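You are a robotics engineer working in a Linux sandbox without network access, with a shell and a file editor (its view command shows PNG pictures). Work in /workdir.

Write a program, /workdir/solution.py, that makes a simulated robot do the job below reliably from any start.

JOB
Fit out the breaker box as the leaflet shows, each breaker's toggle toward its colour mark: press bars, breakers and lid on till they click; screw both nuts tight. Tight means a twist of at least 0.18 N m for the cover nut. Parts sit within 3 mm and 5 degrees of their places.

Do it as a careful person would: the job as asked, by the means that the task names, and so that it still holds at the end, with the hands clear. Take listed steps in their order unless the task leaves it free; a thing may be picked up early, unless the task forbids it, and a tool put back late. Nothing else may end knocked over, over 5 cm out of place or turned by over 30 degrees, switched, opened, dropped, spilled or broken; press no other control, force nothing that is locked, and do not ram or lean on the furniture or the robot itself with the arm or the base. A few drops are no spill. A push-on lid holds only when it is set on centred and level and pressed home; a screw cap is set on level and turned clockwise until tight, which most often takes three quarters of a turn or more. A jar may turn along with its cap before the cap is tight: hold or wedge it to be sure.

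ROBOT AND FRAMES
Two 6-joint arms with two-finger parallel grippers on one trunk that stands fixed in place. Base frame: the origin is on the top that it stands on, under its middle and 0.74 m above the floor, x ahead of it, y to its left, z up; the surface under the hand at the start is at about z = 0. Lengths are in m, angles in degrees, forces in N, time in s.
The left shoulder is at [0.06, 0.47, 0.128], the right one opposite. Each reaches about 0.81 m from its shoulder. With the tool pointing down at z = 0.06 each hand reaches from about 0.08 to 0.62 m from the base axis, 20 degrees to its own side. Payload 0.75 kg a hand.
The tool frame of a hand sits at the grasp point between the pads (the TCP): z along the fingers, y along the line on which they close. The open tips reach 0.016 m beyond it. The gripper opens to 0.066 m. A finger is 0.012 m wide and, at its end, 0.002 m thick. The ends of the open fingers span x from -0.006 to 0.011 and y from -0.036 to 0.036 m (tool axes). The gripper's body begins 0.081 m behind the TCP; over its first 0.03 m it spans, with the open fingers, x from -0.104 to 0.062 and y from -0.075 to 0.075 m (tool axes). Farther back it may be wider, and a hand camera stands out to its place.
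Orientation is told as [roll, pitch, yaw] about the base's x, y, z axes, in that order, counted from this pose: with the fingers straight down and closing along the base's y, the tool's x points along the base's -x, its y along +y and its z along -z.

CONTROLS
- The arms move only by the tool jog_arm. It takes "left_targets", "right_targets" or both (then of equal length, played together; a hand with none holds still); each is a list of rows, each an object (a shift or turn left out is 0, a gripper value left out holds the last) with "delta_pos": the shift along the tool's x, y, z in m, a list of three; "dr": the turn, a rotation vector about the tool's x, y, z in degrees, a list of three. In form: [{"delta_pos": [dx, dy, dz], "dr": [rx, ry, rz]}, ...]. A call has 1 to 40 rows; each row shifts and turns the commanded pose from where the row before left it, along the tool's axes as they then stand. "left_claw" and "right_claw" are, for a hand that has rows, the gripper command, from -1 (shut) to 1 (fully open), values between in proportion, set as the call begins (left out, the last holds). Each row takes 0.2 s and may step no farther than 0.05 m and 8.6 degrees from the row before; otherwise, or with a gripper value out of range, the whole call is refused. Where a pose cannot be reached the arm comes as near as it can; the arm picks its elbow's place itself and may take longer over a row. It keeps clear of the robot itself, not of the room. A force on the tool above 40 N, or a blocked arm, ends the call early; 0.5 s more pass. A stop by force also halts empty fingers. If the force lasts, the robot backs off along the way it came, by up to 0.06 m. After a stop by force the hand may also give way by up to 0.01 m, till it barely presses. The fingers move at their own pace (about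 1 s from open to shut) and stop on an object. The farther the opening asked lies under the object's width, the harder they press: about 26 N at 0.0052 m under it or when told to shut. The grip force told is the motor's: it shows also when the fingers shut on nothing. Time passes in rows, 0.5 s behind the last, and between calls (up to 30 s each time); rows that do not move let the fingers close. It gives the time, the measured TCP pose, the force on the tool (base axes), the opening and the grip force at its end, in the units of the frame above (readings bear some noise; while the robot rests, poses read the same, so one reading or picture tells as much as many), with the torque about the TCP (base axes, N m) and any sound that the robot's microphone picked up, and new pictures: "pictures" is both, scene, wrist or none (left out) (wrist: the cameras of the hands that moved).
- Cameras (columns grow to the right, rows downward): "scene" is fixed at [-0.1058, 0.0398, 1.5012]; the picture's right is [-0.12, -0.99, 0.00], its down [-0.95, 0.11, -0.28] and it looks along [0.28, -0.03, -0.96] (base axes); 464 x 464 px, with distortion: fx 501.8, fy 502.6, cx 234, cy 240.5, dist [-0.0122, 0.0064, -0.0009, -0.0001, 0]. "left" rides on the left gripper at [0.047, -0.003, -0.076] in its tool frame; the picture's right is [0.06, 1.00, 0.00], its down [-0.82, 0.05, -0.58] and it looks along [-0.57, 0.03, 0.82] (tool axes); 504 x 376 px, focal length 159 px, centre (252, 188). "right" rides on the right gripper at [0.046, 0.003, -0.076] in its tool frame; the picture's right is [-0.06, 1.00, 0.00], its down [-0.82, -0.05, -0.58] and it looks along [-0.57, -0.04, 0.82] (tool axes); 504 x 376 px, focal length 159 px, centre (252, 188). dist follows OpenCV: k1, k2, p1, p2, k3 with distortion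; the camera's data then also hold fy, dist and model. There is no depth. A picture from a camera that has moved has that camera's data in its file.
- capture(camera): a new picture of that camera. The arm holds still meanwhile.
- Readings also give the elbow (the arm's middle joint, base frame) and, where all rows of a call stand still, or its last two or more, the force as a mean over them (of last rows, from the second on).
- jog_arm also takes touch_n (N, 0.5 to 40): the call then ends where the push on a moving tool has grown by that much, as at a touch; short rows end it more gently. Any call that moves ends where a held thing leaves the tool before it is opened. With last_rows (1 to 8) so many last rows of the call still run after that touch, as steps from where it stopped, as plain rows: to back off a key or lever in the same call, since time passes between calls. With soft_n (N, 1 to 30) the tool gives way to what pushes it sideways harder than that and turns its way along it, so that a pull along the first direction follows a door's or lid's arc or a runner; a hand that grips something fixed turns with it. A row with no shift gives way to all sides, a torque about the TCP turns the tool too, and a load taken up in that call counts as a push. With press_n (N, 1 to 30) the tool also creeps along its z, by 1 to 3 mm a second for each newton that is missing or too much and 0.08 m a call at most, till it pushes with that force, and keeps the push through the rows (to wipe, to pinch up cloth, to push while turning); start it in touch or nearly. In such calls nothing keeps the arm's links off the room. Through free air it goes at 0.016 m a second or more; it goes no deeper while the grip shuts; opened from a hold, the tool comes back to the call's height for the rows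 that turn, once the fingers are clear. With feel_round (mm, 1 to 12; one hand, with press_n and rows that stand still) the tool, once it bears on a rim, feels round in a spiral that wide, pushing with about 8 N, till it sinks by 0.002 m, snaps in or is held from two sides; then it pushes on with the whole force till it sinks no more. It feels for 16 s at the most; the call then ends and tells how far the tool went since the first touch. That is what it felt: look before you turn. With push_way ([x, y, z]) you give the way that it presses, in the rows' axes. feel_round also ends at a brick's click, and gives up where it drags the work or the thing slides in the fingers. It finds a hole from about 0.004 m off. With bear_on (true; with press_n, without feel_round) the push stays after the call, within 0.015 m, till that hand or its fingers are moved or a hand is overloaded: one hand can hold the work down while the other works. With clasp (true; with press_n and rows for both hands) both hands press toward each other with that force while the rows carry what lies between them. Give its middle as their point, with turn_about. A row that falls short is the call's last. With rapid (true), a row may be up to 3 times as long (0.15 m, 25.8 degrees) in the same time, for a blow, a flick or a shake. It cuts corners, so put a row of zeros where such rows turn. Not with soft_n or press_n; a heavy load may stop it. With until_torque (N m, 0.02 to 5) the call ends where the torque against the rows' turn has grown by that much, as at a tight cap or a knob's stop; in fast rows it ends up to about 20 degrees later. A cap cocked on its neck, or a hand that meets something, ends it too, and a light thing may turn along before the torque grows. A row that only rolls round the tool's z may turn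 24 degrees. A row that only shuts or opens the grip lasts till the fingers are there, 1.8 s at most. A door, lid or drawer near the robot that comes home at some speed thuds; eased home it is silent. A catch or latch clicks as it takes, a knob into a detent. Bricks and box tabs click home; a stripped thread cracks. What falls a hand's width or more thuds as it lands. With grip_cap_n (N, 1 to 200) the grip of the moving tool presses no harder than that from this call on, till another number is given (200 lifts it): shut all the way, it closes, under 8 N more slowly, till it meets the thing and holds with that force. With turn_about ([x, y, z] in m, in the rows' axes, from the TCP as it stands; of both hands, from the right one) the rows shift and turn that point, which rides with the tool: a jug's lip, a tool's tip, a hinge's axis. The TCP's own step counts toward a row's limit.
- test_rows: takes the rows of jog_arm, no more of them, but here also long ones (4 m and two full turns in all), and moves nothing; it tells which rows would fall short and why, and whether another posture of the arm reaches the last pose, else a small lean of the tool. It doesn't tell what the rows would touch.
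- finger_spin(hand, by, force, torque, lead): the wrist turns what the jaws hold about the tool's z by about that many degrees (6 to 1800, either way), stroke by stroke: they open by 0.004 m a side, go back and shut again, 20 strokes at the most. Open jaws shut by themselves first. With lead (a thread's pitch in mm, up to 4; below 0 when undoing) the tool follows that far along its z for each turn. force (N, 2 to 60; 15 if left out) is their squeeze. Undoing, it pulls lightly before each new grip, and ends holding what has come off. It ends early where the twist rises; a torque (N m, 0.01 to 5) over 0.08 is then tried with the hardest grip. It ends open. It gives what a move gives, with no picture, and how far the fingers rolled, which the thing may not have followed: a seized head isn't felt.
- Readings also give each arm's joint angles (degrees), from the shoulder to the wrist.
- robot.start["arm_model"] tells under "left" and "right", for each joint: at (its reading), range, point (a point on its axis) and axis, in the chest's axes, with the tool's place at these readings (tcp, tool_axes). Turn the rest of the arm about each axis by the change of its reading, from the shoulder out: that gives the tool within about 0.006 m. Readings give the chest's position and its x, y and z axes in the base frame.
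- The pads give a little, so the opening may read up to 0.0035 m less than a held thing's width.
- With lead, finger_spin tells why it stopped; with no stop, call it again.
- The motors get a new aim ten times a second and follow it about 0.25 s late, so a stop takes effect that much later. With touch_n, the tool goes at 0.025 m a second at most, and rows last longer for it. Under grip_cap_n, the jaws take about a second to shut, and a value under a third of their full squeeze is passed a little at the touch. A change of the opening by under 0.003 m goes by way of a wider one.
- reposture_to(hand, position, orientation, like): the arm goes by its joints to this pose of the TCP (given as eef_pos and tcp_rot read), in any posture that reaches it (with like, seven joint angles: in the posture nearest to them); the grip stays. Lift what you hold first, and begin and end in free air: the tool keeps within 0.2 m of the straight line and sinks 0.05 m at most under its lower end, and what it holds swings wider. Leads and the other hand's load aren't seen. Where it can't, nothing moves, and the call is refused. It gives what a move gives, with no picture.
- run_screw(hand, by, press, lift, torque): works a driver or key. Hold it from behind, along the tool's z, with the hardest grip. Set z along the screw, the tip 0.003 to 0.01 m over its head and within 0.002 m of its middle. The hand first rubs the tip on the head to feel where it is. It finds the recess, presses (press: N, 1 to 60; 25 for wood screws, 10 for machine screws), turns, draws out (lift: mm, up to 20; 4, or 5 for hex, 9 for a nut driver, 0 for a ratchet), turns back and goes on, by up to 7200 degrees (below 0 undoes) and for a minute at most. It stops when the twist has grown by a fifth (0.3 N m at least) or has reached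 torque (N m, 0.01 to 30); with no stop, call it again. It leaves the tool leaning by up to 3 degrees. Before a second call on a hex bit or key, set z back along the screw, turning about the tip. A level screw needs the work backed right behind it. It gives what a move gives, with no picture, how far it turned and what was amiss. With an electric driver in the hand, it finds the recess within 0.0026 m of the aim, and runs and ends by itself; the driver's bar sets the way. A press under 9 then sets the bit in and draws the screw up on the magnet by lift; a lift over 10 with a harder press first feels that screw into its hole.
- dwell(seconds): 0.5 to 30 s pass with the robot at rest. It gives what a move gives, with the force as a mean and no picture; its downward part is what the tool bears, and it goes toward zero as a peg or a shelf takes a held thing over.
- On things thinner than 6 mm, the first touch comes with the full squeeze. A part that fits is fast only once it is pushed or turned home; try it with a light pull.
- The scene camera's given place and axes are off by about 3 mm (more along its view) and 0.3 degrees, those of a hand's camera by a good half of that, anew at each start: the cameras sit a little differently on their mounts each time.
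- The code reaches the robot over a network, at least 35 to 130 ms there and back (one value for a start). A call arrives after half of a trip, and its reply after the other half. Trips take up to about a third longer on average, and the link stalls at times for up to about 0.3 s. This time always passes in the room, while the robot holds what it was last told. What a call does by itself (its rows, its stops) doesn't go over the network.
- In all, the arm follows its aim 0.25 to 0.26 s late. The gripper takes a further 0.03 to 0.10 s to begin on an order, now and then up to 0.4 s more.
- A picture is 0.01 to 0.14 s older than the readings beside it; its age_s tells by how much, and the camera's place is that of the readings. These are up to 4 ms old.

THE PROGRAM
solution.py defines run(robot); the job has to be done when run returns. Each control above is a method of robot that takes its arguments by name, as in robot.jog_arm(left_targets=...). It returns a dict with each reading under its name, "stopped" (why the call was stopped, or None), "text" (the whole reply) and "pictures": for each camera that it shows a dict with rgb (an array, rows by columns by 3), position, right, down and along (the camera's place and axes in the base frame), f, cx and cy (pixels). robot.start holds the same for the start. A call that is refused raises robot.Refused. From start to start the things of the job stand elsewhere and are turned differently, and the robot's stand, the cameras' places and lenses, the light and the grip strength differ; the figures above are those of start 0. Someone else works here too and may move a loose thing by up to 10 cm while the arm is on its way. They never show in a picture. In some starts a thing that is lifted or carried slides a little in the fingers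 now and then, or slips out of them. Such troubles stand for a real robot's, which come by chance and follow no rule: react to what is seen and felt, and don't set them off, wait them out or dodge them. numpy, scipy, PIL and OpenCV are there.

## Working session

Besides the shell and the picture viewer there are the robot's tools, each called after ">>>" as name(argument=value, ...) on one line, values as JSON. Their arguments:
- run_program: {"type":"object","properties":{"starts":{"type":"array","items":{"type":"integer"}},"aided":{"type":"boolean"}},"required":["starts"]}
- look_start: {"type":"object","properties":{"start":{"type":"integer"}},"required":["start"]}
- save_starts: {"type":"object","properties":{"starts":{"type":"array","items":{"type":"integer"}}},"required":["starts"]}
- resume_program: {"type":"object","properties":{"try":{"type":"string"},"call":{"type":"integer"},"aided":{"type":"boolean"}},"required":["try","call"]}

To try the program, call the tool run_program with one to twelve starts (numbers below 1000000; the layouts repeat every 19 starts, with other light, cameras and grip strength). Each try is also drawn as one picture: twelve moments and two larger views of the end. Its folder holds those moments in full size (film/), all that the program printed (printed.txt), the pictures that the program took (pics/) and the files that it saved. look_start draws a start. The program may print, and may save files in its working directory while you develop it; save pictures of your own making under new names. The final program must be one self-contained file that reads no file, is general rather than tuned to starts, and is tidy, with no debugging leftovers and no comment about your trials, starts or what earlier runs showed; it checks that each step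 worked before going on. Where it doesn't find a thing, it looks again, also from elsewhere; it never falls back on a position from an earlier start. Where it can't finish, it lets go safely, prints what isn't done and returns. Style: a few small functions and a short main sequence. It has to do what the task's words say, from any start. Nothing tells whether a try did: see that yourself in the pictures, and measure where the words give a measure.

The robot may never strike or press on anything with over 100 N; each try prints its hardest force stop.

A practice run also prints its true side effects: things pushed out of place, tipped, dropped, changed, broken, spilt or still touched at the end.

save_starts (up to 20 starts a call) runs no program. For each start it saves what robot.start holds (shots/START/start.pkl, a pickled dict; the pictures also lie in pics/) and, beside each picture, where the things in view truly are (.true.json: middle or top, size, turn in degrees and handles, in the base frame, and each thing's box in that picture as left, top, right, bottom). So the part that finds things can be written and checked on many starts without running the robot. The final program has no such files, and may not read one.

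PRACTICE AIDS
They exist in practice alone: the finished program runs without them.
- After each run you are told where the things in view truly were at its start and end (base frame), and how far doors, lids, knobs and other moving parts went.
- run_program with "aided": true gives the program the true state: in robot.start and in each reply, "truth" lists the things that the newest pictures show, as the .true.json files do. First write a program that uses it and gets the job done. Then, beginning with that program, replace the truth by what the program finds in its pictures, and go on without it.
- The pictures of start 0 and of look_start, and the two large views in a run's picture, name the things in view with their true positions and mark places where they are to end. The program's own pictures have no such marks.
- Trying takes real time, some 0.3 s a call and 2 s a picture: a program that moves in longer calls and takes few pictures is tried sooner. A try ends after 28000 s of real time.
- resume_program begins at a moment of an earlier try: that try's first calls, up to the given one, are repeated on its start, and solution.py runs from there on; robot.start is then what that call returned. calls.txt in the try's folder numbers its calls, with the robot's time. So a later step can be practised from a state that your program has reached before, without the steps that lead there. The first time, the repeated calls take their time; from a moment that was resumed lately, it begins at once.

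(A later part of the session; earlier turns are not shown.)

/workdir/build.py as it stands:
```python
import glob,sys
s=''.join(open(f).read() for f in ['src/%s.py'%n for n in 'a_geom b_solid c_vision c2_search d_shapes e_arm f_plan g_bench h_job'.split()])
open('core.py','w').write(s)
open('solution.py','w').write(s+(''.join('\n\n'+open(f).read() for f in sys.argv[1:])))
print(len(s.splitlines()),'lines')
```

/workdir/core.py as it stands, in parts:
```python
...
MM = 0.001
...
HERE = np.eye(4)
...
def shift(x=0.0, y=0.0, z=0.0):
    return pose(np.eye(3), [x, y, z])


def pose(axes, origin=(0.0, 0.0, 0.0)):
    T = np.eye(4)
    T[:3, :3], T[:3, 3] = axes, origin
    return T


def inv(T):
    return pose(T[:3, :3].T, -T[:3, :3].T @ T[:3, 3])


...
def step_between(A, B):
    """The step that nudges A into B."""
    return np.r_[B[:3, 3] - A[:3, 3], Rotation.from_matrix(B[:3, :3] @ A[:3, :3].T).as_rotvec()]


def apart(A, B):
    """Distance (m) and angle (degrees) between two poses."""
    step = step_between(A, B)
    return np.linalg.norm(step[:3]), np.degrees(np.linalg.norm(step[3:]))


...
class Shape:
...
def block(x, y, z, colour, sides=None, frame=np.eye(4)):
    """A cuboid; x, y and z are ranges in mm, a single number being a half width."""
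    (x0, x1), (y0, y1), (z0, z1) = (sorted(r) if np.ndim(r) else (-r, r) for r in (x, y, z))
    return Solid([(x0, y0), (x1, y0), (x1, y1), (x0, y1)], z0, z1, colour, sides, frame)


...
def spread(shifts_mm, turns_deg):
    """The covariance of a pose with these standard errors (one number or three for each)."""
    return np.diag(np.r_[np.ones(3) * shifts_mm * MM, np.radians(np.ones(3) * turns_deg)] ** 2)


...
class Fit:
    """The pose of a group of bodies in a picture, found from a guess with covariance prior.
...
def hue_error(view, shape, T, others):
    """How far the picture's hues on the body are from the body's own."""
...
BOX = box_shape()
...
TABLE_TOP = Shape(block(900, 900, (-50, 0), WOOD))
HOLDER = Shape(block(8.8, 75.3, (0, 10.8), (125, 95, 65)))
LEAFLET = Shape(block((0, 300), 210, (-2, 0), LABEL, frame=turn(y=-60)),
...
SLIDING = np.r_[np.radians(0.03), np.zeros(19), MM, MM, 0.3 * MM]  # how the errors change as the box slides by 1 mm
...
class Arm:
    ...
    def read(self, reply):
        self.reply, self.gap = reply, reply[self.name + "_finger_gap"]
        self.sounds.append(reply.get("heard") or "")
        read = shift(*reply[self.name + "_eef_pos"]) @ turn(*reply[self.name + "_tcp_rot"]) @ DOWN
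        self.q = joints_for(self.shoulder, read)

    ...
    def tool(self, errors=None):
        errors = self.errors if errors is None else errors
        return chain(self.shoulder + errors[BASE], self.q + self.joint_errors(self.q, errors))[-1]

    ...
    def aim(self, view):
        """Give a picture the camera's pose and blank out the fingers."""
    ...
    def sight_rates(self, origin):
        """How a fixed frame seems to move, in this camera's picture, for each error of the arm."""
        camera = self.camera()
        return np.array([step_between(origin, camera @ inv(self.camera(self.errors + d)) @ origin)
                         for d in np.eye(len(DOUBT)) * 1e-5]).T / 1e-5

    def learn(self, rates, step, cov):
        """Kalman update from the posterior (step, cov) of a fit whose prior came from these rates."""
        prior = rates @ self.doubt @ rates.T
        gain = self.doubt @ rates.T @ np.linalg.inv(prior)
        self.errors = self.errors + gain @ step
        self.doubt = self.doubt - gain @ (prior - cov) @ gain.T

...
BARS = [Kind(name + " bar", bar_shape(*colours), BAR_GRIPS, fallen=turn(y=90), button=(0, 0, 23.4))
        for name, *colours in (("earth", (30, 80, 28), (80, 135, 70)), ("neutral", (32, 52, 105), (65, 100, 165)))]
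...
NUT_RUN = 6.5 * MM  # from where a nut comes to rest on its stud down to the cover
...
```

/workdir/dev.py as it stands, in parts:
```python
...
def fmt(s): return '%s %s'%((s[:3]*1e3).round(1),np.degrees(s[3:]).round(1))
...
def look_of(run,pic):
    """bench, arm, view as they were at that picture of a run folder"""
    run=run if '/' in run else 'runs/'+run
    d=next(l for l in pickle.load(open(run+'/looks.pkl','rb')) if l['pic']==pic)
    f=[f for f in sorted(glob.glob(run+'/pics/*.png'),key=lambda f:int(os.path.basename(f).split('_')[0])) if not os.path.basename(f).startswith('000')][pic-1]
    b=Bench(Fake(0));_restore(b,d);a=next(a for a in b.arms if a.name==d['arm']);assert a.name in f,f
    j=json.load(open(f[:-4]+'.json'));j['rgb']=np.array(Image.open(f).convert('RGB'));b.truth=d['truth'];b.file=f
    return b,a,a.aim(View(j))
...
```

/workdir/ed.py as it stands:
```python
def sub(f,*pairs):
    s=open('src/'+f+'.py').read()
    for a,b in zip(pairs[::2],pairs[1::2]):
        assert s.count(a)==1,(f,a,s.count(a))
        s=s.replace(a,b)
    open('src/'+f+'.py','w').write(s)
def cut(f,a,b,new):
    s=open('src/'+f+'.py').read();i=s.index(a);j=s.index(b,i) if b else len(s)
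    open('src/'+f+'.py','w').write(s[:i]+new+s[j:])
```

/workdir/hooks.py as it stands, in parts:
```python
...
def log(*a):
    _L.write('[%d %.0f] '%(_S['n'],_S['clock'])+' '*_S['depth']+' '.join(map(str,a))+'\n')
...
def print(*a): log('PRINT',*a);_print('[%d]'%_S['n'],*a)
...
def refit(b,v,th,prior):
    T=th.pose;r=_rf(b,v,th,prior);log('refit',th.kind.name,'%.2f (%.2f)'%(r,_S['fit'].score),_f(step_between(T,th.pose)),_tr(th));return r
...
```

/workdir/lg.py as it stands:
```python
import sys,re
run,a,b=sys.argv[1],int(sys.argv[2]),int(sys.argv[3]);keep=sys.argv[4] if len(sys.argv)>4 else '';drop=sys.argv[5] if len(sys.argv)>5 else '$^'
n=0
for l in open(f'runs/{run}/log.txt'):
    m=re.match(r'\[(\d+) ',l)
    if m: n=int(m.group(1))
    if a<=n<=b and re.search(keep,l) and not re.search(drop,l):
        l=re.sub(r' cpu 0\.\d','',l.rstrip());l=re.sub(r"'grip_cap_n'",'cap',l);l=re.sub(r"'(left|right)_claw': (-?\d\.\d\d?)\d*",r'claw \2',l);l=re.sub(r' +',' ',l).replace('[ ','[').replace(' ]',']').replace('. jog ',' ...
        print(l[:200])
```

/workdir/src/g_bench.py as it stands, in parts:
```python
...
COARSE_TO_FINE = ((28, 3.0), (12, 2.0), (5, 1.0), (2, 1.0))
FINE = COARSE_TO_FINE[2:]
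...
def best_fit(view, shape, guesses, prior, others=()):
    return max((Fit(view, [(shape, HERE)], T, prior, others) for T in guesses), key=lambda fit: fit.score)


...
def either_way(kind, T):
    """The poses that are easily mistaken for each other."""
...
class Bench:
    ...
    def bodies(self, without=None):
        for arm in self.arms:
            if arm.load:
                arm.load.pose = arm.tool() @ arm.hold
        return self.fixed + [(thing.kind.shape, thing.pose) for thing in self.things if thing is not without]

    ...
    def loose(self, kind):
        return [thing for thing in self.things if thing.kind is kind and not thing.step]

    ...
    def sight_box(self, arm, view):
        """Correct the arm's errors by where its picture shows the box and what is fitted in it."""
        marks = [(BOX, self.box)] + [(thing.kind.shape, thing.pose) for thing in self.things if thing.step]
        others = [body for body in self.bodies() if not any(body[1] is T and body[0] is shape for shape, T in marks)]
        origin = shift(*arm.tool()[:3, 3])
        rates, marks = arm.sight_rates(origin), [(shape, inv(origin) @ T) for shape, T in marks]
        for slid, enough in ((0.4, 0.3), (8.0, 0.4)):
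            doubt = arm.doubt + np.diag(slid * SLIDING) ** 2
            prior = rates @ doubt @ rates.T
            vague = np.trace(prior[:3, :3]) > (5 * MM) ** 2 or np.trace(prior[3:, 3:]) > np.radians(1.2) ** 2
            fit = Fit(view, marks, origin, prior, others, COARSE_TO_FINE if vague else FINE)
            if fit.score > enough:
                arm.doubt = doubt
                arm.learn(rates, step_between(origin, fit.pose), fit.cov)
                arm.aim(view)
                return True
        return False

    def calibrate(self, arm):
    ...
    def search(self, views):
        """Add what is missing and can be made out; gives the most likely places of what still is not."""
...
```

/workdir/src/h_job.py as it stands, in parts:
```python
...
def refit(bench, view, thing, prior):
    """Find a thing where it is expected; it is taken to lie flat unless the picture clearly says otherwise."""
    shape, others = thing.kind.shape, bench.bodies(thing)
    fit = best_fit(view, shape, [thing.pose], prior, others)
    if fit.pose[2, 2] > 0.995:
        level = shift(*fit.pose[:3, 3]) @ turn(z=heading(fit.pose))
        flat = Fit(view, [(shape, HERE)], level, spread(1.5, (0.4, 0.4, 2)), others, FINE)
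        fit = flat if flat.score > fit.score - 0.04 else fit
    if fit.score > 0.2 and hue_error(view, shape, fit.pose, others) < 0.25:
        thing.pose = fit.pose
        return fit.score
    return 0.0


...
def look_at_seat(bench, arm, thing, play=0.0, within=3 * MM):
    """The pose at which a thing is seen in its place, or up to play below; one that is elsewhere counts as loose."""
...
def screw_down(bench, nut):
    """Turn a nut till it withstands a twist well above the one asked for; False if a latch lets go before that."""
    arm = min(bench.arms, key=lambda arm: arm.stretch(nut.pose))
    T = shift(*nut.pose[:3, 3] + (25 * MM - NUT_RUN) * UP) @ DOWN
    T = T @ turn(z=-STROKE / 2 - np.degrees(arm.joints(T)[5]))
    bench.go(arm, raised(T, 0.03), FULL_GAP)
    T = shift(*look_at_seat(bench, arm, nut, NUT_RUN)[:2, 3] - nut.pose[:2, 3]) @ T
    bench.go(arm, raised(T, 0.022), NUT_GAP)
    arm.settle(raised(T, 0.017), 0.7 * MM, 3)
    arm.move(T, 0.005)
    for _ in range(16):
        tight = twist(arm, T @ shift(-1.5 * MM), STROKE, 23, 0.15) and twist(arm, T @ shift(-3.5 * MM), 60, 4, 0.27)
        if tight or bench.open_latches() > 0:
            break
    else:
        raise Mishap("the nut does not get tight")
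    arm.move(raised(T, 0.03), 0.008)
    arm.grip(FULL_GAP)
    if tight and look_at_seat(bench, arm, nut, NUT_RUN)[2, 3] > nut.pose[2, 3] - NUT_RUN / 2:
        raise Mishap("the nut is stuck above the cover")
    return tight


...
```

```bash
cd /workdir && python3 lg.py 025_start49 385 420 'STEP|PRINT|plan|refit|STOCK|look pic' | cut -c1-170| head -20; python3 lg.py 026_start54 436 470 'STEP|PRINT|plan|refit|STOCK|look pic' | cut -c1-170 | head -20
```

```text
[388 650] ==== STEP 10 comb open 0 cpu 125
[388 650] < plan comb left cost 5.8 lean 25 w 6 final True from [512.3 19.9 11.2] yaw -0.4 tilt 1.4 to [356.8 19.4 50] yaw 0.0 tilt 0.0
[391 661] look pic 100 left [517.1 30.2 86.1] yaw -90.0 tilt 26.5
[391 661] refit comb 0.60 (0.60) [-0.5 -0.5 -0.3] [1.3 -0.6 0.4] | true-est [-1.9 5.6 0.6] yaw 0 tilt 0
[391 661] refit nut 0.00 (0.00) [0 0 0] [0 0 0] | true-est [-1.9 5.1 0.6] yaw 113 tilt 0
[396 665] look pic 101 left [511.8 28.6 61.4] yaw -90.4 tilt 24.9
[396 665] refit comb 0.58 (0.58) [-0.2 0.2 -0.5] [0 0 -0] | true-est [-1.7 5.4 1.1] yaw 0 tilt 0
[401 672] look pic 102 left [510.7 28.6 81.6] yaw -89.9 tilt 25.1
[403 675] look pic 103 left [358 25.7 119.8] yaw -90.2 tilt 26.5
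[408 679] look pic 104 left [357.3 28 94.3] yaw -89.8 tilt 26.1
[416 690] look pic 105 left [359.1 29.4 116.2] yaw -90.2 tilt 25.9
[418 693] look pic 106 left [367.7 36.9 126.2] yaw -132.9 tilt 26.3
[420 702] look pic 107 left [319.1 19.5 125.7] yaw 0.2 tilt 0.2
[440 690] look pic 107 left [312 -77 150.8] yaw 89.9 tilt 26.1
[440 690] ==== STEP 12 nut open 0 cpu 154
[440 690] < plan nut left cost 1.0 lean 5 w 25 final True from [452 74.2 9.6] yaw -0.1 tilt 2.2 to [310.9 48.5 86.6] yaw 90.2 tilt 0.0 cpu 1.7
[442 699] look pic 108 left [452.1 77.3 86.6] yaw -90.1 tilt 3.8
[442 699] refit nut 0.48 (0.48) [1.2 1.1 -0.4] [-2.2 0.4 -0.4] | true-est [3.9 0.7 0.2] yaw 141 tilt 0
[442 699] refit nut 0.00 (0.18) [0 0 0] [0 0 0] | true-est [3.5 -1.6 -0.2] yaw -13 tilt 0
[445 702] look pic 109 left [453.8 81.9 50.3] yaw -90.4 tilt 5.2
[445 702] refit nut 0.45 (0.45) [-0.3 0.2 -0.3] [0 0 0.2] | true-est [4.2 0.5 0.5] yaw 141 tilt 0
[450 708] look pic 110 left [451.1 80.9 73.5] yaw -90.5 tilt 5.5
[453 719] look pic 111 left [306.1 50 136.6] yaw 0.3 tilt 4.5
[458 723] look pic 112 left [306 49.3 121] yaw -0.1 tilt 4.5
[467 742] look pic 113 left [310.9 49.3 134.4] yaw -84.4 tilt 0.1
```

```bash
cd /workdir && cat > t77.py <<'E'
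from dev import *
import re
def both(b,arm,view):
    marks = [(BOX, b.box)] + [(t.kind.shape, t.pose) for t in b.things if t.step]
    others = [body for body in b.bodies() if not any(body[1] is T and body[0] is shape for shape, T in marks)]
    origin = shift(*arm.tool()[:3, 3])
    rates, marks = arm.sight_rates(origin), [(shape, inv(origin) @ T) for shape, T in marks]
    out=[]
    for slid in (.4,8.):
        doubt = arm.doubt + np.diag(slid * SLIDING) ** 2
        prior = rates @ doubt @ rates.T
        vague = np.trace(prior[:3, :3]) > (5 * MM) ** 2 or np.trace(prior[3:, 3:]) > np.radians(1.2) ** 2
        out.append(Fit(view, marks, origin, prior, others, COARSE_TO_FINE if vague else FINE))
    return out
for run in sys.argv[1:]:
    L=open(run+'/log.txt').read().split('\n');step=-1
    for i,l in enumerate(L):
        m=re.search(r'STEP (\d+)',l)
        if m: step=int(m.group(1))
        m=re.search(r'look pic (\d+)',l)
        if m and step>=0 and i+1<len(L) and ' sight ' in L[i+1]:
            pic=int(m.group(1));b,a,v=look_of(run,pic);t=time.time()
            n,w=both(b,a,v)
            print(run[5:],step,pic,'%.2f %.2f %+.2f'%(n.score,w.score,w.score-n.score),'%.1f'%(apart(n.pose,w.pose)[0]*1e3),fmt(step_between(n.pose,w.pose)),'%.1f'%(time.time()-t),flush=True)
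E
(OMP_NUM_THREADS=1 timeout 560 python3 t77.py runs/026_start56 runs/026_start5[047-9] > o1.txt &  OMP_NUM_THREADS=1 timeout 560 python3 t77.py runs/026_start6* runs/025_start4[1-5] > o2.txt; wait); cat o1.txt o2.txt | wc -l; cat o1.txt o2.txt | awk '$6>0.03 || $7>1.0' | head -70
```

```text
687
026_start56 12 116 0.57 0.82 +0.25 3.7 [-0.2  3.7  0.1] [-0.  -0.1  0.1] 0.6
026_start56 12 117 0.71 0.78 +0.08 4.0 [0.  3.9 0.1] [0.1 0.  0. ] 0.5
026_start56 12 118 0.53 0.76 +0.23 3.6 [-0.   3.6  0.3] [-0.   0.  -0.1] 1.0
026_start56 12 130 0.18 0.21 +0.02 14.8 [ 4.8 13.5  4. ] [-0.4 -0.3  0.1] 0.6
026_start56 12 131 0.26 0.39 +0.13 9.3 [-0.3  6.   7.1] [-0.  -0.  -0.5] 0.6
026_start56 12 132 0.39 0.66 +0.26 8.5 [-0.7  3.5  7.7] [ 0.1  0.1 -0.6] 0.6
026_start56 12 133 0.53 0.71 +0.18 3.0 [0.8 0.3 2.9] [ 0.1 -0.1  0.2] 0.7
026_start56 12 134 0.61 0.67 +0.06 2.2 [ 0.1 -0.2  2.2] [ 0.1 -0.2  0.3] 0.7
026_start56 12 143 0.63 0.71 +0.08 1.7 [0.2 0.  1.7] [ 0.2 -0.1  0.2] 0.6
026_start56 12 144 0.66 0.70 +0.04 1.0 [ 0. -0.  1.] [0.2 0.  0.2] 0.6
026_start50 12 118 0.61 0.65 +0.03 1.3 [-0.1  1.2 -0.4] [-0.2  0.   0.2] 0.6
026_start50 12 119 0.57 0.62 +0.05 1.3 [-0.1  1.3 -0.5] [-0.2 -0.   0.3] 0.7
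026_start50 12 120 0.55 0.56 +0.02 1.1 [-0.2  1.  -0.3] [-0.1 -0.   0.3] 0.8
026_start50 13 126 0.50 0.55 +0.04 0.4 [-0.3  0.2 -0.3] [-0.  -0.1 -0.2] 0.8
026_start61 12 117 0.77 0.80 +0.04 0.6 [-0.3  0.5 -0.1] [-0.2 -0.1  0.2] 0.6
026_start61 13 123 0.46 0.65 +0.19 4.0 [-0.1  4.  -0.2] [ 0.1 -0.1 -0. ] 1.2
025_start44 13 112 0.68 0.73 +0.05 2.1 [-0.1  2.1 -0.1] [-0.2  0.   0. ] 0.7
025_start44 13 113 0.75 0.75 -0.01 1.5 [-0.1  1.5 -0.1] [-0.1  0.  -0. ] 0.7
025_start45 13 119 0.64 0.69 +0.05 0.5 [-0.3  0.3 -0.2] [-0.2 -0.1 -0.3] 0.8
```

```bash
cd /workdir && cp -r src old/src_026 && cat > /tmp/e1.py <<'E'
exec(open('ed.py').read())
sub('g_bench','''        for slid, enough in ((0.4, 0.3), (8.0, 0.4)):
            doubt = arm.doubt + np.diag(slid * SLIDING) ** 2
''','''        best, enough = None, 0.3
        for slid in (0.4, 8.0):  # that the box has slid far is believed only if it fits clearly better
            doubt = arm.doubt + np.diag(slid * SLIDING) ** 2
''','''            if fit.score > enough:
                arm.doubt = doubt
                arm.learn(rates, step_between(origin, fit.pose), fit.cov)
                arm.aim(view)
                return True
        return False
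''','''            best = (fit, doubt) if fit.score > enough else best
            enough = max(0.4, fit.score + 0.04)
        if best:
            fit, arm.doubt = best
            arm.learn(rates, step_between(origin, fit.pose), fit.cov)
            arm.aim(view)
        return bool(best)
''')
sub('d_shapes','''HOLDER = ''','''SHADOW = Shape(block(900, 900, (-50, -10), (90, 70, 45)))  # the table as it looks right under the hand
HOLDER = ''')
sub('h_job','''    shape, others = thing.kind.shape, bench.bodies(thing)
    fit = best_fit(view, shape, [thing.pose], prior, others)
''','''    shape, bodies = thing.kind.shape, bench.bodies(thing)
    fit, others = max(((best_fit(view, shape, [thing.pose], prior, others), others) for others in (bodies, bodies + [(SHADOW, HERE)])),
                      key=lambda pair: pair[0].score)
''','''    if fit.score > 0.2 and hue_error(''','''    if fit.score > (0.16 if thing.kind in BARS else 0.2) and hue_error(''',
'''look_at_seat(bench, arm, nut, NUT_RUN)[2, 3] >''','''look_at_seat(bench, arm, nut, NUT_RUN, 8 * MM)[2, 3] >''')
E
python3 /tmp/e1.py && python3 build.py hooks.py && cat > t78.py <<'E'
from dev import *
for pic in (34,39,44,123,156):
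    b,a,v=look_of('026_start55',pic);th=b.loose(BARS[0])[0];T=th.pose
    s=refit(b,v,th,spread(4,4));print(pic,'%.2f'%s,fmt(step_between(T,th.pose)),th.pose[:3,3]*1e3,[ '%.2f'%best_fit(v,th.kind.shape,[T],spread(1,1),b.bodies(th)).score for T in either_way(th.kind,th.pose)[1:]],hue_error(v,th.kind.shape,th.pose,b.bodies(th)))
for pic in (115,116,117):
    b,a,v=look_of('026_start56',pic);T=a.tool();print(b.sight_box(a,v),fmt(step_between(T,a.tool())))
E
python3 t78.py
```

```text
1619 lines
34 0.37 [ 2.  -0.4 -1.9] [-0.7  0.2  0.5] [ 579.54 -178.83    7.2 ] ['0.02'] 0.071182415
39 0.23 [ 2.4  0.5 -2.7] [0.2 0.9 0.6] [ 579.53 -178.79    6.69] ['0.01'] 0.07201525
44 0.26 [ 2.9  0.7 -3.6] [ 0.5  0.7 -1.9] [ 579.16 -178.99    7.12] ['0.01'] 0.07225785
123 0.27 [ 1.3 -1.4 -2.5] [0.6 1.2 0.2] [ 579.42 -179.14    8.36] ['0.02'] 0.070241585
156 0.37 [ 1.7  0.2 -1. ] [-0.4 -0.4  0.4] [ 579.38 -179.19    6.51] ['0.02'] 0.07521042
True [-0.2  0.2 -0.3] [0.  0.  0.1]
True [ 1.3 -3.6  0.4] [-0. -0.  0.]
True [ 0.2 -3.3  0.1] [-0.1 -0.1 -0.1]
```

```bash
cd /workdir; ls drops.txt resume.txt 2>&1
```

```text
ls: cannot access 'drops.txt': No such file or directory
ls: cannot access 'resume.txt': No such file or directory
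```

>>> run_program(starts=[55,74,93,64,65,66,67,68,69,70,71,72], aided=true)

```text
start 55: the program ran to its end; ended at 1292 s after 741 calls; force stops 0; side effects: none; picture: runs/027_start55/film.png
truly, at the start (base frame, m): busbar comb middle [0.51, 0.075, 0.024], turned -90.0 degrees; breaker box cover middle [0.424, 0.504, 0.045], turned 94.0 degrees; earth terminal bar middle [0.589, -0.194, 0.006], turned -124.0 degrees; neutral terminal bar middle [0.516, 0.243, 0.021], turned 30.0 degrees; main breaker block middle [0.283, -0.428, 0.018], turned -79.0 degrees; twenty amp breaker middle [0.445, -0.14, 0.046], turned -90.0 degrees; ten amp breaker middle [0.3, -0.26, 0.046], turned -90.0 degrees; sixteen amp breaker middle [0.3, -0.14, 0.046], turned -90.0 degrees; sixteen amp breaker middle [0.445, -0.26, 0.046], turned -90.0 degrees; twenty amp breaker middle [0.3, -0.32, 0.046], turned -90.0 degrees; ten amp breaker middle [0.445, -0.2, 0.046], turned -90.0 degrees; sixteen amp breaker middle [0.3, -0.2, 0.046], turned -90.0 degrees; cover nut middle [0.246, 0.273, 0.019], turned -24.0 degrees; cover nut middle [0.217, -0.235, 0.019], turned 124.0 degrees; window lid middle [0.375, 0.287, 0.021], turned 0.0 degrees; breaker box back middle [0.315, 0.075, 0.052], turned -90.0 degrees
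truly, at the end (base frame, m): breaker box cover middle [0.313, 0.076, 0.059], turned -90.0 degrees; main breaker block middle [0.312, 0.14, 0.054], turned -90.0 degrees; twenty amp breaker middle [0.312, 0.04, 0.054], turned -90.0 degrees; ten amp breaker middle [0.312, 0.094, 0.054], turned -90.0 degrees; sixteen amp breaker middle [0.312, 0.003, 0.054], turned -90.0 degrees; sixteen amp breaker middle [0.312, 0.058, 0.054], turned -90.0 degrees; twenty amp breaker middle [0.312, 0.112, 0.054], turned -90.0 degrees; ten amp breaker middle [0.312, 0.021, 0.054], turned -90.0 degrees; sixteen amp breaker middle [0.312, 0.076, 0.054], turned -90.0 degrees; cover nut middle [0.312, 0.201, 0.09], turned -41.0 degrees; cover nut middle [0.312, -0.049, 0.09], turned 77.0 degrees; window lid middle [0.313, 0.076, 0.099], turned -90.0 degrees; breaker box back middle [0.312, 0.076, 0.052], turned -90.0 degrees; breaker box work board middle [0.373, 0.075, 0.01], turned -90.0 degrees

start 74: the program ran to its end; ended at 1215 s after 734 calls; force stops 0; side effects: none; picture: runs/027_start74/film.png
truly, at the start (base frame, m): busbar comb middle [0.51, 0.075, 0.024], turned -90.0 degrees; breaker box cover middle [0.424, 0.504, 0.045], turned 94.0 degrees; earth terminal bar middle [0.589, -0.194, 0.006], turned -124.0 degrees; neutral terminal bar middle [0.516, 0.243, 0.021], turned 30.0 degrees; main breaker block middle [0.283, -0.428, 0.018], turned -79.0 degrees; twenty amp breaker middle [0.445, -0.14, 0.046], turned -90.0 degrees; ten amp breaker middle [0.3, -0.26, 0.046], turned -90.0 degrees; sixteen amp breaker middle [0.3, -0.14, 0.046], turned -90.0 degrees; sixteen amp breaker middle [0.445, -0.26, 0.046], turned -90.0 degrees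; twenty amp breaker middle [0.3, -0.32, 0.046], turned -90.0 degrees; ten amp breaker middle [0.445, -0.2, 0.046], turned -90.0 degrees; sixteen amp breaker middle [0.3, -0.2, 0.046], turned -90.0 degrees; cover nut middle [0.246, 0.273, 0.019], turned -24.0 degrees; cover nut middle [0.217, -0.235, 0.019], turned 124.0 degrees; window lid middle [0.375, 0.287, 0.021], turned 0.0 degrees; breaker box back middle [0.315, 0.075, 0.052], turned -90.0 degrees
truly, at the end (base frame, m): breaker box cover middle [0.314, 0.075, 0.059], turned -90.0 degrees; main breaker block middle [0.314, 0.137, 0.054], turned -90.0 degrees; twenty amp breaker middle [0.314, 0.037, 0.054], turned -90.0 degrees; ten amp breaker middle [0.314, 0.092, 0.054], turned -90.0 degrees; sixteen amp breaker middle [0.314, 0.001, 0.054], turned -90.0 degrees; sixteen amp breaker middle [0.314, 0.074, 0.054], turned -90.0 degrees; twenty amp breaker middle [0.314, 0.11, 0.054], turned -90.0 degrees; ten amp breaker middle [0.314, 0.019, 0.054], turned -90.0 degrees; sixteen amp breaker middle [0.314, 0.056, 0.054], turned -90.0 degrees; cover nut middle [0.314, 0.199, 0.09], turned 22.0 degrees; cover nut middle [0.314, -0.051, 0.09], turned -12.0 degrees; window lid middle [0.314, 0.075, 0.099], turned -90.0 degrees; breaker box back middle [0.314, 0.074, 0.052], turned -90.0 degrees; breaker box work board middle [0.374, 0.074, 0.01], turned -90.0 degrees

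start 93: the program ran to its end; ended at 1442 s after 760 calls; force stops 0; side effects: none; picture: runs/027_start93/film.png
truly, at the start (base frame, m): busbar comb middle [0.51, 0.075, 0.024], turned -90.0 degrees; breaker box cover middle [0.424, 0.504, 0.045], turned 94.0 degrees; earth terminal bar middle [0.589, -0.194, 0.006], turned -124.0 degrees; neutral terminal bar middle [0.516, 0.243, 0.021], turned 30.0 degrees; main breaker block middle [0.283, -0.428, 0.018], turned -79.0 degrees; twenty amp breaker middle [0.445, -0.14, 0.046], turned -90.0 degrees; ten amp breaker middle [0.3, -0.26, 0.046], turned -90.0 degrees; sixteen amp breaker middle [0.3, -0.14, 0.046], turned -90.0 degrees; sixteen amp breaker middle [0.445, -0.26, 0.046], turned -90.0 degrees; twenty amp breaker middle [0.3, -0.32, 0.046], turned -90.0 degrees; ten amp breaker middle [0.445, -0.2, 0.046], turned -90.0 degrees; sixteen amp breaker middle [0.3, -0.2, 0.046], turned -90.0 degrees; cover nut middle [0.246, 0.273, 0.019], turned -24.0 degrees; cover nut middle [0.217, -0.235, 0.019], turned 124.0 degrees; window lid middle [0.375, 0.287, 0.021], turned 0.0 degrees; breaker box back middle [0.315, 0.075, 0.052], turned -90.0 degrees
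truly, at the end (base frame, m): breaker box cover middle [0.312, 0.075, 0.059], turned -90.0 degrees; main breaker block middle [0.312, 0.139, 0.054], turned -90.0 degrees; twenty amp breaker middle [0.313, 0.039, 0.054], turned -90.0 degrees; ten amp breaker middle [0.312, 0.094, 0.054], turned -90.0 degrees; sixteen amp breaker middle [0.313, 0.003, 0.054], turned -90.0 degrees; sixteen amp breaker middle [0.313, 0.075, 0.054], turned -90.0 degrees; twenty amp breaker middle [0.312, 0.112, 0.054], turned -90.0 degrees; ten amp breaker middle [0.313, 0.021, 0.054], turned -90.0 degrees; sixteen amp breaker middle [0.313, 0.057, 0.054], turned -90.0 degrees; cover nut middle [0.312, 0.2, 0.09], turned 44.0 degrees; cover nut middle [0.313, -0.05, 0.09], turned -8.0 degrees; window lid middle [0.312, 0.075, 0.099], turned -90.0 degrees; breaker box back middle [0.313, 0.075, 0.052], turned -90.0 degrees; breaker box work board middle [0.373, 0.075, 0.01], turned -90.0 degrees
[71] Mishap: the earth bar is not where it was.
[136] Mishap: the earth bar is no longer held as it was.
[187] Mishap: the earth bar is not where it was.

start 64: the program ran to its end; ended at 1072 s after 632 calls; force stops 0; side effects: none; picture: runs/027_start64/film.png
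truly, at the start (base frame, m): busbar comb middle [0.51, 0.025, 0.024], turned -90.0 degrees; breaker box cover middle [0.315, 0.447, 0.045], turned 84.0 degrees; earth terminal bar middle [0.439, -0.038, 0.021], turned -95.0 degrees; neutral terminal bar middle [0.481, 0.061, 0.021], turned -84.0 degrees; main breaker block middle [0.277, -0.444, 0.043], turned -179.0 degrees; twenty amp breaker middle [0.445, -0.19, 0.046], turned -90.0 degrees; ten amp breaker middle [0.3, -0.31, 0.046], turned -90.0 degrees; sixteen amp breaker middle [0.3, -0.19, 0.046], turned -90.0 degrees; sixteen amp breaker middle [0.445, -0.31, 0.046], turned -90.0 degrees; twenty amp breaker middle [0.3, -0.37, 0.046], turned -90.0 degrees; ten amp breaker middle [0.445, -0.25, 0.046], turned -90.0 degrees; sixteen amp breaker middle [0.3, -0.25, 0.046], turned -90.0 degrees; cover nut middle [0.533, 0.139, 0.019], turned -14.0 degrees; cover nut middle [0.593, -0.255, 0.01], turned -35.0 degrees; window lid middle [0.472, 0.273, 0.021], turned -94.0 degrees; breaker box back middle [0.315, 0.025, 0.052], turned -90.0 degrees
truly, at the end (base frame, m): breaker box cover middle [0.313, 0.025, 0.059], turned -90.0 degrees; main breaker block middle [0.313, 0.089, 0.054], turned -90.0 degrees; twenty amp breaker middle [0.313, -0.011, 0.054], turned -90.0 degrees; ten amp breaker middle [0.313, 0.043, 0.054], turned -90.0 degrees; sixteen amp breaker middle [0.313, -0.048, 0.054], turned -90.0 degrees; sixteen amp breaker middle [0.313, 0.025, 0.054], turned -90.0 degrees; twenty amp breaker middle [0.313, 0.061, 0.054], turned -90.0 degrees; ten amp breaker middle [0.313, -0.03, 0.054], turned -90.0 degrees; sixteen amp breaker middle [0.313, 0.007, 0.054], turned -90.0 degrees; cover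 nut middle [0.313, 0.15, 0.09], turned -158.0 degrees; cover nut middle [0.313, -0.1, 0.09], turned 26.0 degrees; window lid middle [0.313, 0.025, 0.099], turned 90.0 degrees; breaker box back middle [0.313, 0.025, 0.052], turned -90.0 degrees; breaker box work board middle [0.373, 0.026, 0.01], turned -90.0 degrees

start 65: the program ran to its end; ended at 1313 s after 775 calls; force stops 0; side effects: none; picture: runs/027_start65/film.png
truly, at the start (base frame, m): busbar comb middle [0.46, 0.075, 0.024], turned -90.0 degrees; breaker box cover middle [0.336, 0.469, 0.049], turned 167.0 degrees; earth terminal bar middle [0.457, 0.331, 0.021], turned -129.0 degrees; neutral terminal bar middle [0.476, 0.256, 0.021], turned -25.0 degrees; main breaker block middle [0.154, -0.174, 0.046], turned -178.0 degrees; twenty amp breaker middle [0.395, -0.14, 0.046], turned -90.0 degrees; ten amp breaker middle [0.25, -0.26, 0.046], turned -90.0 degrees; sixteen amp breaker middle [0.25, -0.14, 0.046], turned -90.0 degrees; sixteen amp breaker middle [0.395, -0.26, 0.046], turned -90.0 degrees; twenty amp breaker middle [0.25, -0.32, 0.046], turned -90.0 degrees; ten amp breaker middle [0.395, -0.2, 0.046], turned -90.0 degrees; sixteen amp breaker middle [0.25, -0.2, 0.046], turned -90.0 degrees; cover nut middle [0.39, 0.207, 0.019], turned 179.0 degrees; cover nut middle [0.478, -0.266, 0.019], turned 79.0 degrees; window lid middle [0.316, 0.307, 0.021], turned -154.0 degrees; breaker box back middle [0.265, 0.075, 0.052], turned -90.0 degrees
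truly, at the end (base frame, m): breaker box cover middle [0.263, 0.074, 0.059], turned 90.0 degrees; main breaker block middle [0.264, 0.137, 0.054], turned -90.0 degrees; twenty amp breaker middle [0.264, 0.037, 0.054], turned -90.0 degrees; ten amp breaker middle [0.264, 0.092, 0.054], turned -90.0 degrees; sixteen amp breaker middle [0.264, 0.001, 0.054], turned -90.0 degrees; sixteen amp breaker middle [0.264, 0.073, 0.054], turned -90.0 degrees; twenty amp breaker middle [0.264, 0.11, 0.054], turned -90.0 degrees; ten amp breaker middle [0.264, 0.019, 0.054], turned -90.0 degrees; sixteen amp breaker middle [0.264, 0.055, 0.054], turned -90.0 degrees; cover nut middle [0.264, 0.198, 0.09], turned 16.0 degrees; cover nut middle [0.264, -0.052, 0.09], turned -29.0 degrees; window lid middle [0.263, 0.074, 0.099], turned -90.0 degrees; breaker box back middle [0.264, 0.073, 0.052], turned -90.0 degrees; breaker box work board middle [0.324, 0.074, 0.01], turned -90.0 degrees
[71] Mishap: the earth bar is not where it was.

start 66: the program ran to its end; ended at 1063 s after 633 calls; force stops 0; side effects: none; picture: runs/027_start66/film.png
truly, at the start (base frame, m): busbar comb middle [0.46, -0.025, 0.024], turned -90.0 degrees; breaker box cover middle [0.341, 0.365, 0.045], turned -15.0 degrees; earth terminal bar middle [0.417, -0.001, 0.021], turned -151.0 degrees; neutral terminal bar middle [0.349, -0.21, 0.021], turned -178.0 degrees; main breaker block middle [0.155, -0.322, 0.046], turned 27.0 degrees; twenty amp breaker middle [0.395, -0.24, 0.046], turned -90.0 degrees; ten amp breaker middle [0.25, -0.36, 0.046], turned -90.0 degrees; sixteen amp breaker middle [0.25, -0.24, 0.046], turned -90.0 degrees; sixteen amp breaker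 middle [0.395, -0.36, 0.046], turned -90.0 degrees; twenty amp breaker middle [0.25, -0.42, 0.046], turned -90.0 degrees; ten amp breaker middle [0.395, -0.3, 0.046], turned -90.0 degrees; sixteen amp breaker middle [0.25, -0.3, 0.046], turned -90.0 degrees; cover nut middle [0.207, 0.148, 0.019], turned -11.0 degrees; cover nut middle [0.388, -0.086, 0.019], turned -164.0 degrees; window lid middle [0.325, 0.187, 0.021], turned 0.0 degrees; breaker box back middle [0.265, -0.025, 0.052], turned -90.0 degrees
truly, at the end (base frame, m): breaker box cover middle [0.263, -0.026, 0.059], turned -90.0 degrees; main breaker block middle [0.263, 0.039, 0.054], turned -90.0 degrees; twenty amp breaker middle [0.263, 0.011, 0.054], turned -90.0 degrees; ten amp breaker middle [0.263, -0.007, 0.054], turned -90.0 degrees; sixteen amp breaker middle [0.263, -0.043, 0.054], turned -90.0 degrees; sixteen amp breaker middle [0.263, -0.098, 0.054], turned -90.0 degrees; twenty amp breaker middle [0.263, -0.061, 0.054], turned -90.0 degrees; ten amp breaker middle [0.263, -0.08, 0.054], turned -90.0 degrees; sixteen amp breaker middle [0.263, -0.025, 0.054], turned -90.0 degrees; cover nut middle [0.263, 0.1, 0.09], turned 69.0 degrees; cover nut middle [0.263, -0.15, 0.09], turned -3.0 degrees; window lid middle [0.263, -0.026, 0.099], turned -90.0 degrees; breaker box back middle [0.263, -0.025, 0.052], turned -90.0 degrees; breaker box work board middle [0.324, -0.025, 0.01], turned -90.0 degrees

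start 67: the program ran to its end; ended at 1058 s after 637 calls; force stops 0; side effects: none; picture: runs/027_start67/film.png
truly, at the start (base frame, m): busbar comb middle [0.46, 0.025, 0.024], turned -90.0 degrees; breaker box cover middle [0.396, 0.45, 0.043], turned 175.0 degrees; earth terminal bar middle [0.485, -0.153, 0.021], turned 61.0 degrees; neutral terminal bar middle [0.405, 0.07, 0.021], turned -90.0 degrees; main breaker block middle [0.449, -0.392, 0.046], turned 82.0 degrees; twenty amp breaker middle [0.395, -0.19, 0.046], turned -90.0 degrees; ten amp breaker middle [0.25, -0.31, 0.046], turned -90.0 degrees; sixteen amp breaker middle [0.25, -0.19, 0.046], turned -90.0 degrees; sixteen amp breaker middle [0.395, -0.31, 0.046], turned -90.0 degrees; twenty amp breaker middle [0.25, -0.37, 0.046], turned -90.0 degrees; ten amp breaker middle [0.395, -0.25, 0.046], turned -90.0 degrees; sixteen amp breaker middle [0.25, -0.25, 0.046], turned -90.0 degrees; cover nut middle [0.203, 0.242, 0.019], turned -22.0 degrees; cover nut middle [0.42, -0.125, 0.019], turned 149.0 degrees; window lid middle [0.325, 0.237, 0.021], turned 0.0 degrees; breaker box work board middle [0.325, 0.025, 0.01], turned -90.0 degrees
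truly, at the end (base frame, m): breaker box cover middle [0.262, 0.025, 0.059], turned 90.0 degrees; main breaker block middle [0.261, 0.089, 0.054], turned -90.0 degrees; twenty amp breaker middle [0.261, -0.011, 0.054], turned -90.0 degrees; ten amp breaker middle [0.261, -0.029, 0.054], turned -90.0 degrees; sixteen amp breaker middle [0.261, -0.047, 0.054], turned -90.0 degrees; sixteen amp breaker middle [0.261, 0.007, 0.054], turned -90.0 degrees; twenty amp breaker middle [0.261, 0.062, 0.054], turned -90.0 degrees; ten amp breaker middle [0.261, 0.044, 0.054], turned -90.0 degrees; sixteen amp breaker middle [0.261, 0.025, 0.054], turned -90.0 degrees; cover nut middle [0.261, 0.15, 0.09], turned -158.0 degrees; cover nut middle [0.261, -0.1, 0.09], turned 157.0 degrees; window lid middle [0.262, 0.025, 0.099], turned -90.0 degrees; breaker box back middle [0.261, 0.025, 0.052], turned -90.0 degrees; breaker box work board middle [0.322, 0.026, 0.01], turned -90.0 degrees
[518] Mishap: the nut is not where it was.

start 68: the program ran to its end; ended at 1150 s after 669 calls; force stops 0; side effects: none; picture: runs/027_start68/film.png
truly, at the start (base frame, m): busbar comb middle [0.51, 0.025, 0.024], turned -90.0 degrees; breaker box cover middle [0.377, 0.436, 0.045], turned 35.0 degrees; earth terminal bar middle [0.476, 0.146, 0.021], turned -145.0 degrees; neutral terminal bar middle [0.457, 0.085, 0.021], turned -172.0 degrees; main breaker block middle [0.483, -0.423, 0.046], turned -91.0 degrees; twenty amp breaker middle [0.445, -0.19, 0.046], turned -90.0 degrees; ten amp breaker middle [0.3, -0.31, 0.046], turned -90.0 degrees; sixteen amp breaker middle [0.3, -0.19, 0.046], turned -90.0 degrees; sixteen amp breaker middle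 [0.445, -0.31, 0.046], turned -90.0 degrees; twenty amp breaker middle [0.3, -0.37, 0.046], turned -90.0 degrees; ten amp breaker middle [0.445, -0.25, 0.046], turned -90.0 degrees; sixteen amp breaker middle [0.3, -0.25, 0.046], turned -90.0 degrees; cover nut middle [0.455, 0.041, 0.019], turned 23.0 degrees; cover nut middle [0.438, -0.357, 0.019], turned 3.0 degrees; window lid middle [0.375, 0.237, 0.021], turned 0.0 degrees; breaker box back middle [0.315, 0.025, 0.052], turned -90.0 degrees
truly, at the end (base frame, m): breaker box cover middle [0.313, 0.026, 0.059], turned -90.0 degrees; main breaker block middle [0.312, 0.089, 0.054], turned -90.0 degrees; twenty amp breaker middle [0.312, -0.011, 0.054], turned -90.0 degrees; ten amp breaker middle [0.312, -0.029, 0.054], turned -90.0 degrees; sixteen amp breaker middle [0.312, -0.047, 0.054], turned -90.0 degrees; sixteen amp breaker middle [0.312, 0.007, 0.054], turned -90.0 degrees; twenty amp breaker middle [0.312, 0.062, 0.054], turned -90.0 degrees; ten amp breaker middle [0.312, 0.044, 0.054], turned -90.0 degrees; sixteen amp breaker middle [0.312, 0.025, 0.054], turned -90.0 degrees; cover nut middle [0.312, 0.15, 0.09], turned 128.0 degrees; cover nut middle [0.312, -0.1, 0.09], turned -14.0 degrees; window lid middle [0.313, 0.026, 0.099], turned -90.0 degrees; breaker box back middle [0.312, 0.025, 0.052], turned -90.0 degrees

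start 69: the program ran to its end; ended at 1082 s after 653 calls; force stops 0; side effects: none; picture: runs/027_start69/film.png
truly, at the start (base frame, m): busbar comb middle [0.51, 0.025, 0.024], turned -90.0 degrees; breaker box cover middle [0.359, 0.468, 0.045], turned 74.0 degrees; earth terminal bar middle [0.529, -0.237, 0.021], turned -110.0 degrees; neutral terminal bar middle [0.455, -0.134, 0.021], turned 120.0 degrees; main breaker block middle [0.532, -0.344, 0.046], turned -7.0 degrees; twenty amp breaker middle [0.445, -0.19, 0.046], turned -90.0 degrees; ten amp breaker middle [0.3, -0.31, 0.046], turned -90.0 degrees; sixteen amp breaker middle [0.3, -0.19, 0.046], turned -90.0 degrees; sixteen amp breaker middle [0.445, -0.31, 0.046], turned -90.0 degrees; twenty amp breaker middle [0.3, -0.37, 0.046], turned -90.0 degrees; ten amp breaker middle [0.445, -0.25, 0.046], turned -90.0 degrees; sixteen amp breaker middle [0.3, -0.25, 0.046], turned -90.0 degrees; cover nut middle [0.54, -0.177, 0.019], turned -54.0 degrees; cover nut middle [0.525, -0.09, 0.019], turned 102.0 degrees; window lid middle [0.281, 0.263, 0.021], turned -180.0 degrees; breaker box back middle [0.315, 0.025, 0.052], turned -90.0 degrees
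truly, at the end (base frame, m): breaker box cover middle [0.314, 0.026, 0.059], turned 90.0 degrees; main breaker block middle [0.314, 0.089, 0.054], turned -90.0 degrees; twenty amp breaker middle [0.314, -0.011, 0.054], turned -90.0 degrees; ten amp breaker middle [0.314, -0.029, 0.054], turned -90.0 degrees; sixteen amp breaker middle [0.314, -0.047, 0.054], turned -90.0 degrees; sixteen amp breaker middle [0.314, 0.026, 0.054], turned -90.0 degrees; twenty amp breaker middle [0.314, 0.062, 0.054], turned -90.0 degrees; ten amp breaker middle [0.314, 0.044, 0.054], turned -90.0 degrees; sixteen amp breaker middle [0.314, 0.007, 0.054], turned -90.0 degrees; cover nut middle [0.314, -0.099, 0.09], turned -65.0 degrees; cover nut middle [0.314, 0.151, 0.09], turned 49.0 degrees; window lid middle [0.314, 0.026, 0.099], turned -90.0 degrees; breaker box back middle [0.314, 0.026, 0.052], turned -90.0 degrees; breaker box work board middle [0.374, 0.026, 0.01], turned -90.0 degrees

start 70: the program ran to its end; ended at 892 s after 533 calls; force stops 0; side effects: none; picture: runs/027_start70/film.png
truly, at the start (base frame, m): busbar comb middle [0.46, 0.075, 0.024], turned -90.0 degrees; breaker box cover middle [0.386, 0.491, 0.045], turned 150.0 degrees; earth terminal bar middle [0.424, 0.15, 0.021], turned -116.0 degrees; neutral terminal bar middle [0.393, -0.064, 0.021], turned -62.0 degrees; main breaker block middle [0.485, -0.374, 0.043], turned 151.0 degrees; twenty amp breaker middle [0.395, -0.14, 0.046], turned -90.0 degrees; ten amp breaker middle [0.25, -0.26, 0.046], turned -90.0 degrees; sixteen amp breaker middle [0.25, -0.14, 0.046], turned -90.0 degrees; sixteen amp breaker middle [0.395, -0.26, 0.046], turned -90.0 degrees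; twenty amp breaker middle [0.25, -0.32, 0.046], turned -90.0 degrees; ten amp breaker middle [0.395, -0.2, 0.046], turned -90.0 degrees; sixteen amp breaker middle [0.25, -0.2, 0.046], turned -90.0 degrees; cover nut middle [0.243, 0.299, 0.019], turned 157.0 degrees; cover nut middle [0.384, -0.317, 0.019], turned -106.0 degrees; window lid middle [0.398, 0.278, 0.021], turned -5.0 degrees; breaker box back middle [0.265, 0.075, 0.052], turned -90.0 degrees
truly, at the end (base frame, m): breaker box cover middle [0.263, 0.075, 0.059], turned 90.0 degrees; main breaker block middle [0.264, 0.139, 0.054], turned -90.0 degrees; twenty amp breaker middle [0.264, 0.039, 0.054], turned -90.0 degrees; ten amp breaker middle [0.264, 0.02, 0.054], turned -90.0 degrees; sixteen amp breaker middle [0.264, 0.057, 0.054], turned -90.0 degrees; sixteen amp breaker middle [0.264, 0.002, 0.054], turned -90.0 degrees; twenty amp breaker middle [0.264, 0.111, 0.054], turned -90.0 degrees; ten amp breaker middle [0.264, 0.093, 0.054], turned -90.0 degrees; sixteen amp breaker middle [0.264, 0.075, 0.054], turned -90.0 degrees; cover nut middle [0.264, 0.2, 0.09], turned -135.0 degrees; cover nut middle [0.264, -0.05, 0.09], turned -175.0 degrees; window lid middle [0.263, 0.075, 0.099], turned -90.0 degrees; breaker box back middle [0.264, 0.075, 0.052], turned -90.0 degrees; breaker box work board middle [0.324, 0.076, 0.01], turned -90.0 degrees

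start 71: the program ran to its end; ended at 1567 s after 1101 calls; force stops 0; side effects: none; picture: runs/027_start71/film.png
truly, at the start (base frame, m): busbar comb middle [0.51, -0.025, 0.024], turned -90.0 degrees; breaker box cover middle [0.385, 0.413, 0.045], turned -140.0 degrees; earth terminal bar middle [0.43, -0.173, 0.021], turned 78.0 degrees; neutral terminal bar middle [0.464, 0.029, 0.021], turned -124.0 degrees; main breaker block middle [0.499, -0.53, 0.037], turned 87.0 degrees; twenty amp breaker middle [0.445, -0.24, 0.046], turned -90.0 degrees; ten amp breaker middle [0.3, -0.36, 0.046], turned -90.0 degrees; sixteen amp breaker middle [0.3, -0.24, 0.046], turned -90.0 degrees; sixteen amp breaker middle [0.445, -0.36, 0.046], turned -90.0 degrees; twenty amp breaker middle [0.3, -0.42, 0.046], turned -90.0 degrees; ten amp breaker middle [0.445, -0.3, 0.046], turned -90.0 degrees; sixteen amp breaker middle [0.3, -0.3, 0.046], turned -90.0 degrees; cover nut middle [0.544, 0.1, 0.019], turned 104.0 degrees; cover nut middle [0.429, 0.099, 0.019], turned 175.0 degrees; window lid middle [0.375, 0.187, 0.021], turned 0.0 degrees; breaker box back middle [0.315, -0.025, 0.052], turned -90.0 degrees
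truly, at the end (base frame, m): breaker box cover middle [0.315, -0.026, 0.059], turned 90.0 degrees; main breaker block middle [0.315, 0.038, 0.054], turned -90.0 degrees; twenty amp breaker middle [0.315, -0.062, 0.054], turned -90.0 degrees; ten amp breaker middle [0.315, -0.08, 0.054], turned -90.0 degrees; sixteen amp breaker middle [0.315, -0.098, 0.054], turned -90.0 degrees; sixteen amp breaker middle [0.315, -0.044, 0.054], turned -90.0 degrees; twenty amp breaker middle [0.315, 0.011, 0.054], turned -90.0 degrees; ten amp breaker middle [0.315, -0.007, 0.054], turned -90.0 degrees; sixteen amp breaker middle [0.315, -0.026, 0.054], turned -90.0 degrees; cover nut middle [0.55, 0.096, 0.019], turned 91.0 degrees; cover nut middle [0.315, 0.099, 0.09], turned -21.0 degrees; window lid middle [0.375, 0.187, 0.021], turned 0.0 degrees; breaker box back middle [0.315, -0.026, 0.052], turned -90.0 degrees
[266] Mishap: the red breaker has slid in the fingers.
[267] Mishap: the red breaker is no longer held as it was.
[646] Mishap: the nut does not go in.
[799] Mishap: the nut does not go in.
[938] Mishap: the nut does not go in.
[1093] Mishap: the nut does not go in.
elf.jog(commands, **options)
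           ~~~~~~~~^^^^^^^^^^^^^^^^^^^^^
  File "solution.py", line 1689, in _jg
    try: return _jog(s,commands,touching,**k)
                ~~~~^^^^^^^^^^^^^^^^^^^^^^^^^
  File "solution.py", line 662, in jog
    self.read(self.robot.jog_arm(**options))
              ~~~~~~~~~~~~~~~~~~^^^^^^^^^^^
  File "solution.py", line 1654, in call
    if _S['clock']-_S.get('tstep',0)>700: _S['tstep']=_S['clock'];raise TimeoutError('dev step cap')
                                                                  ^^^^^^^^^^^^^^^^^^^^^^^^^^^^^^^^^^
TimeoutError: dev step cap

start 72: the program ran to its end; ended at 1009 s after 578 calls; force stops 0; side effects: none; picture: runs/027_start72/film.png
truly, at the start (base frame, m): busbar comb middle [0.51, 0.075, 0.024], turned -90.0 degrees; breaker box cover middle [0.399, 0.507, 0.045], turned -172.0 degrees; earth terminal bar middle [0.452, 0.159, 0.021], turned 58.0 degrees; neutral terminal bar middle [0.543, -0.218, 0.021], turned -93.0 degrees; main breaker block middle [0.412, -0.446, 0.037], turned 116.0 degrees; twenty amp breaker middle [0.445, -0.14, 0.046], turned -90.0 degrees; ten amp breaker middle [0.3, -0.26, 0.046], turned -90.0 degrees; sixteen amp breaker middle [0.3, -0.14, 0.046], turned -90.0 degrees; sixteen amp breaker middle [0.445, -0.26, 0.046], turned -90.0 degrees; twenty amp breaker middle [0.3, -0.32, 0.046], turned -90.0 degrees; ten amp breaker middle [0.445, -0.2, 0.046], turned -90.0 degrees; sixteen amp breaker middle [0.3, -0.2, 0.046], turned -90.0 degrees; cover nut middle [0.499, 0.319, 0.019], turned -176.0 degrees; cover nut middle [0.272, -0.1, 0.019], turned 159.0 degrees; window lid middle [0.375, 0.287, 0.021], turned 0.0 degrees; breaker box back middle [0.315,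 0.075, 0.052], turned -90.0 degrees
truly, at the end (base frame, m): breaker box cover middle [0.314, 0.074, 0.059], turned 90.0 degrees; main breaker block middle [0.315, 0.138, 0.054], turned -90.0 degrees; twenty amp breaker middle [0.314, 0.038, 0.054], turned -91.0 degrees; ten amp breaker middle [0.314, 0.093, 0.054], turned -90.0 degrees; sixteen amp breaker middle [0.314, 0.002, 0.054], turned -91.0 degrees; sixteen amp breaker middle [0.314, 0.074, 0.054], turned -90.0 degrees; twenty amp breaker middle [0.315, 0.111, 0.054], turned -91.0 degrees; ten amp breaker middle [0.314, 0.02, 0.054], turned -91.0 degrees; sixteen amp breaker middle [0.314, 0.056, 0.054], turned -91.0 degrees; cover nut middle [0.315, 0.199, 0.09], turned -117.0 degrees; cover nut middle [0.314, -0.051, 0.09], turned 18.0 degrees; window lid middle [0.314, 0.074, 0.099], turned -90.0 degrees; breaker box back middle [0.314, 0.074, 0.052], turned -90.0 degrees; breaker box work board middle [0.375, 0.075, 0.01], turned -90.0 degrees
```

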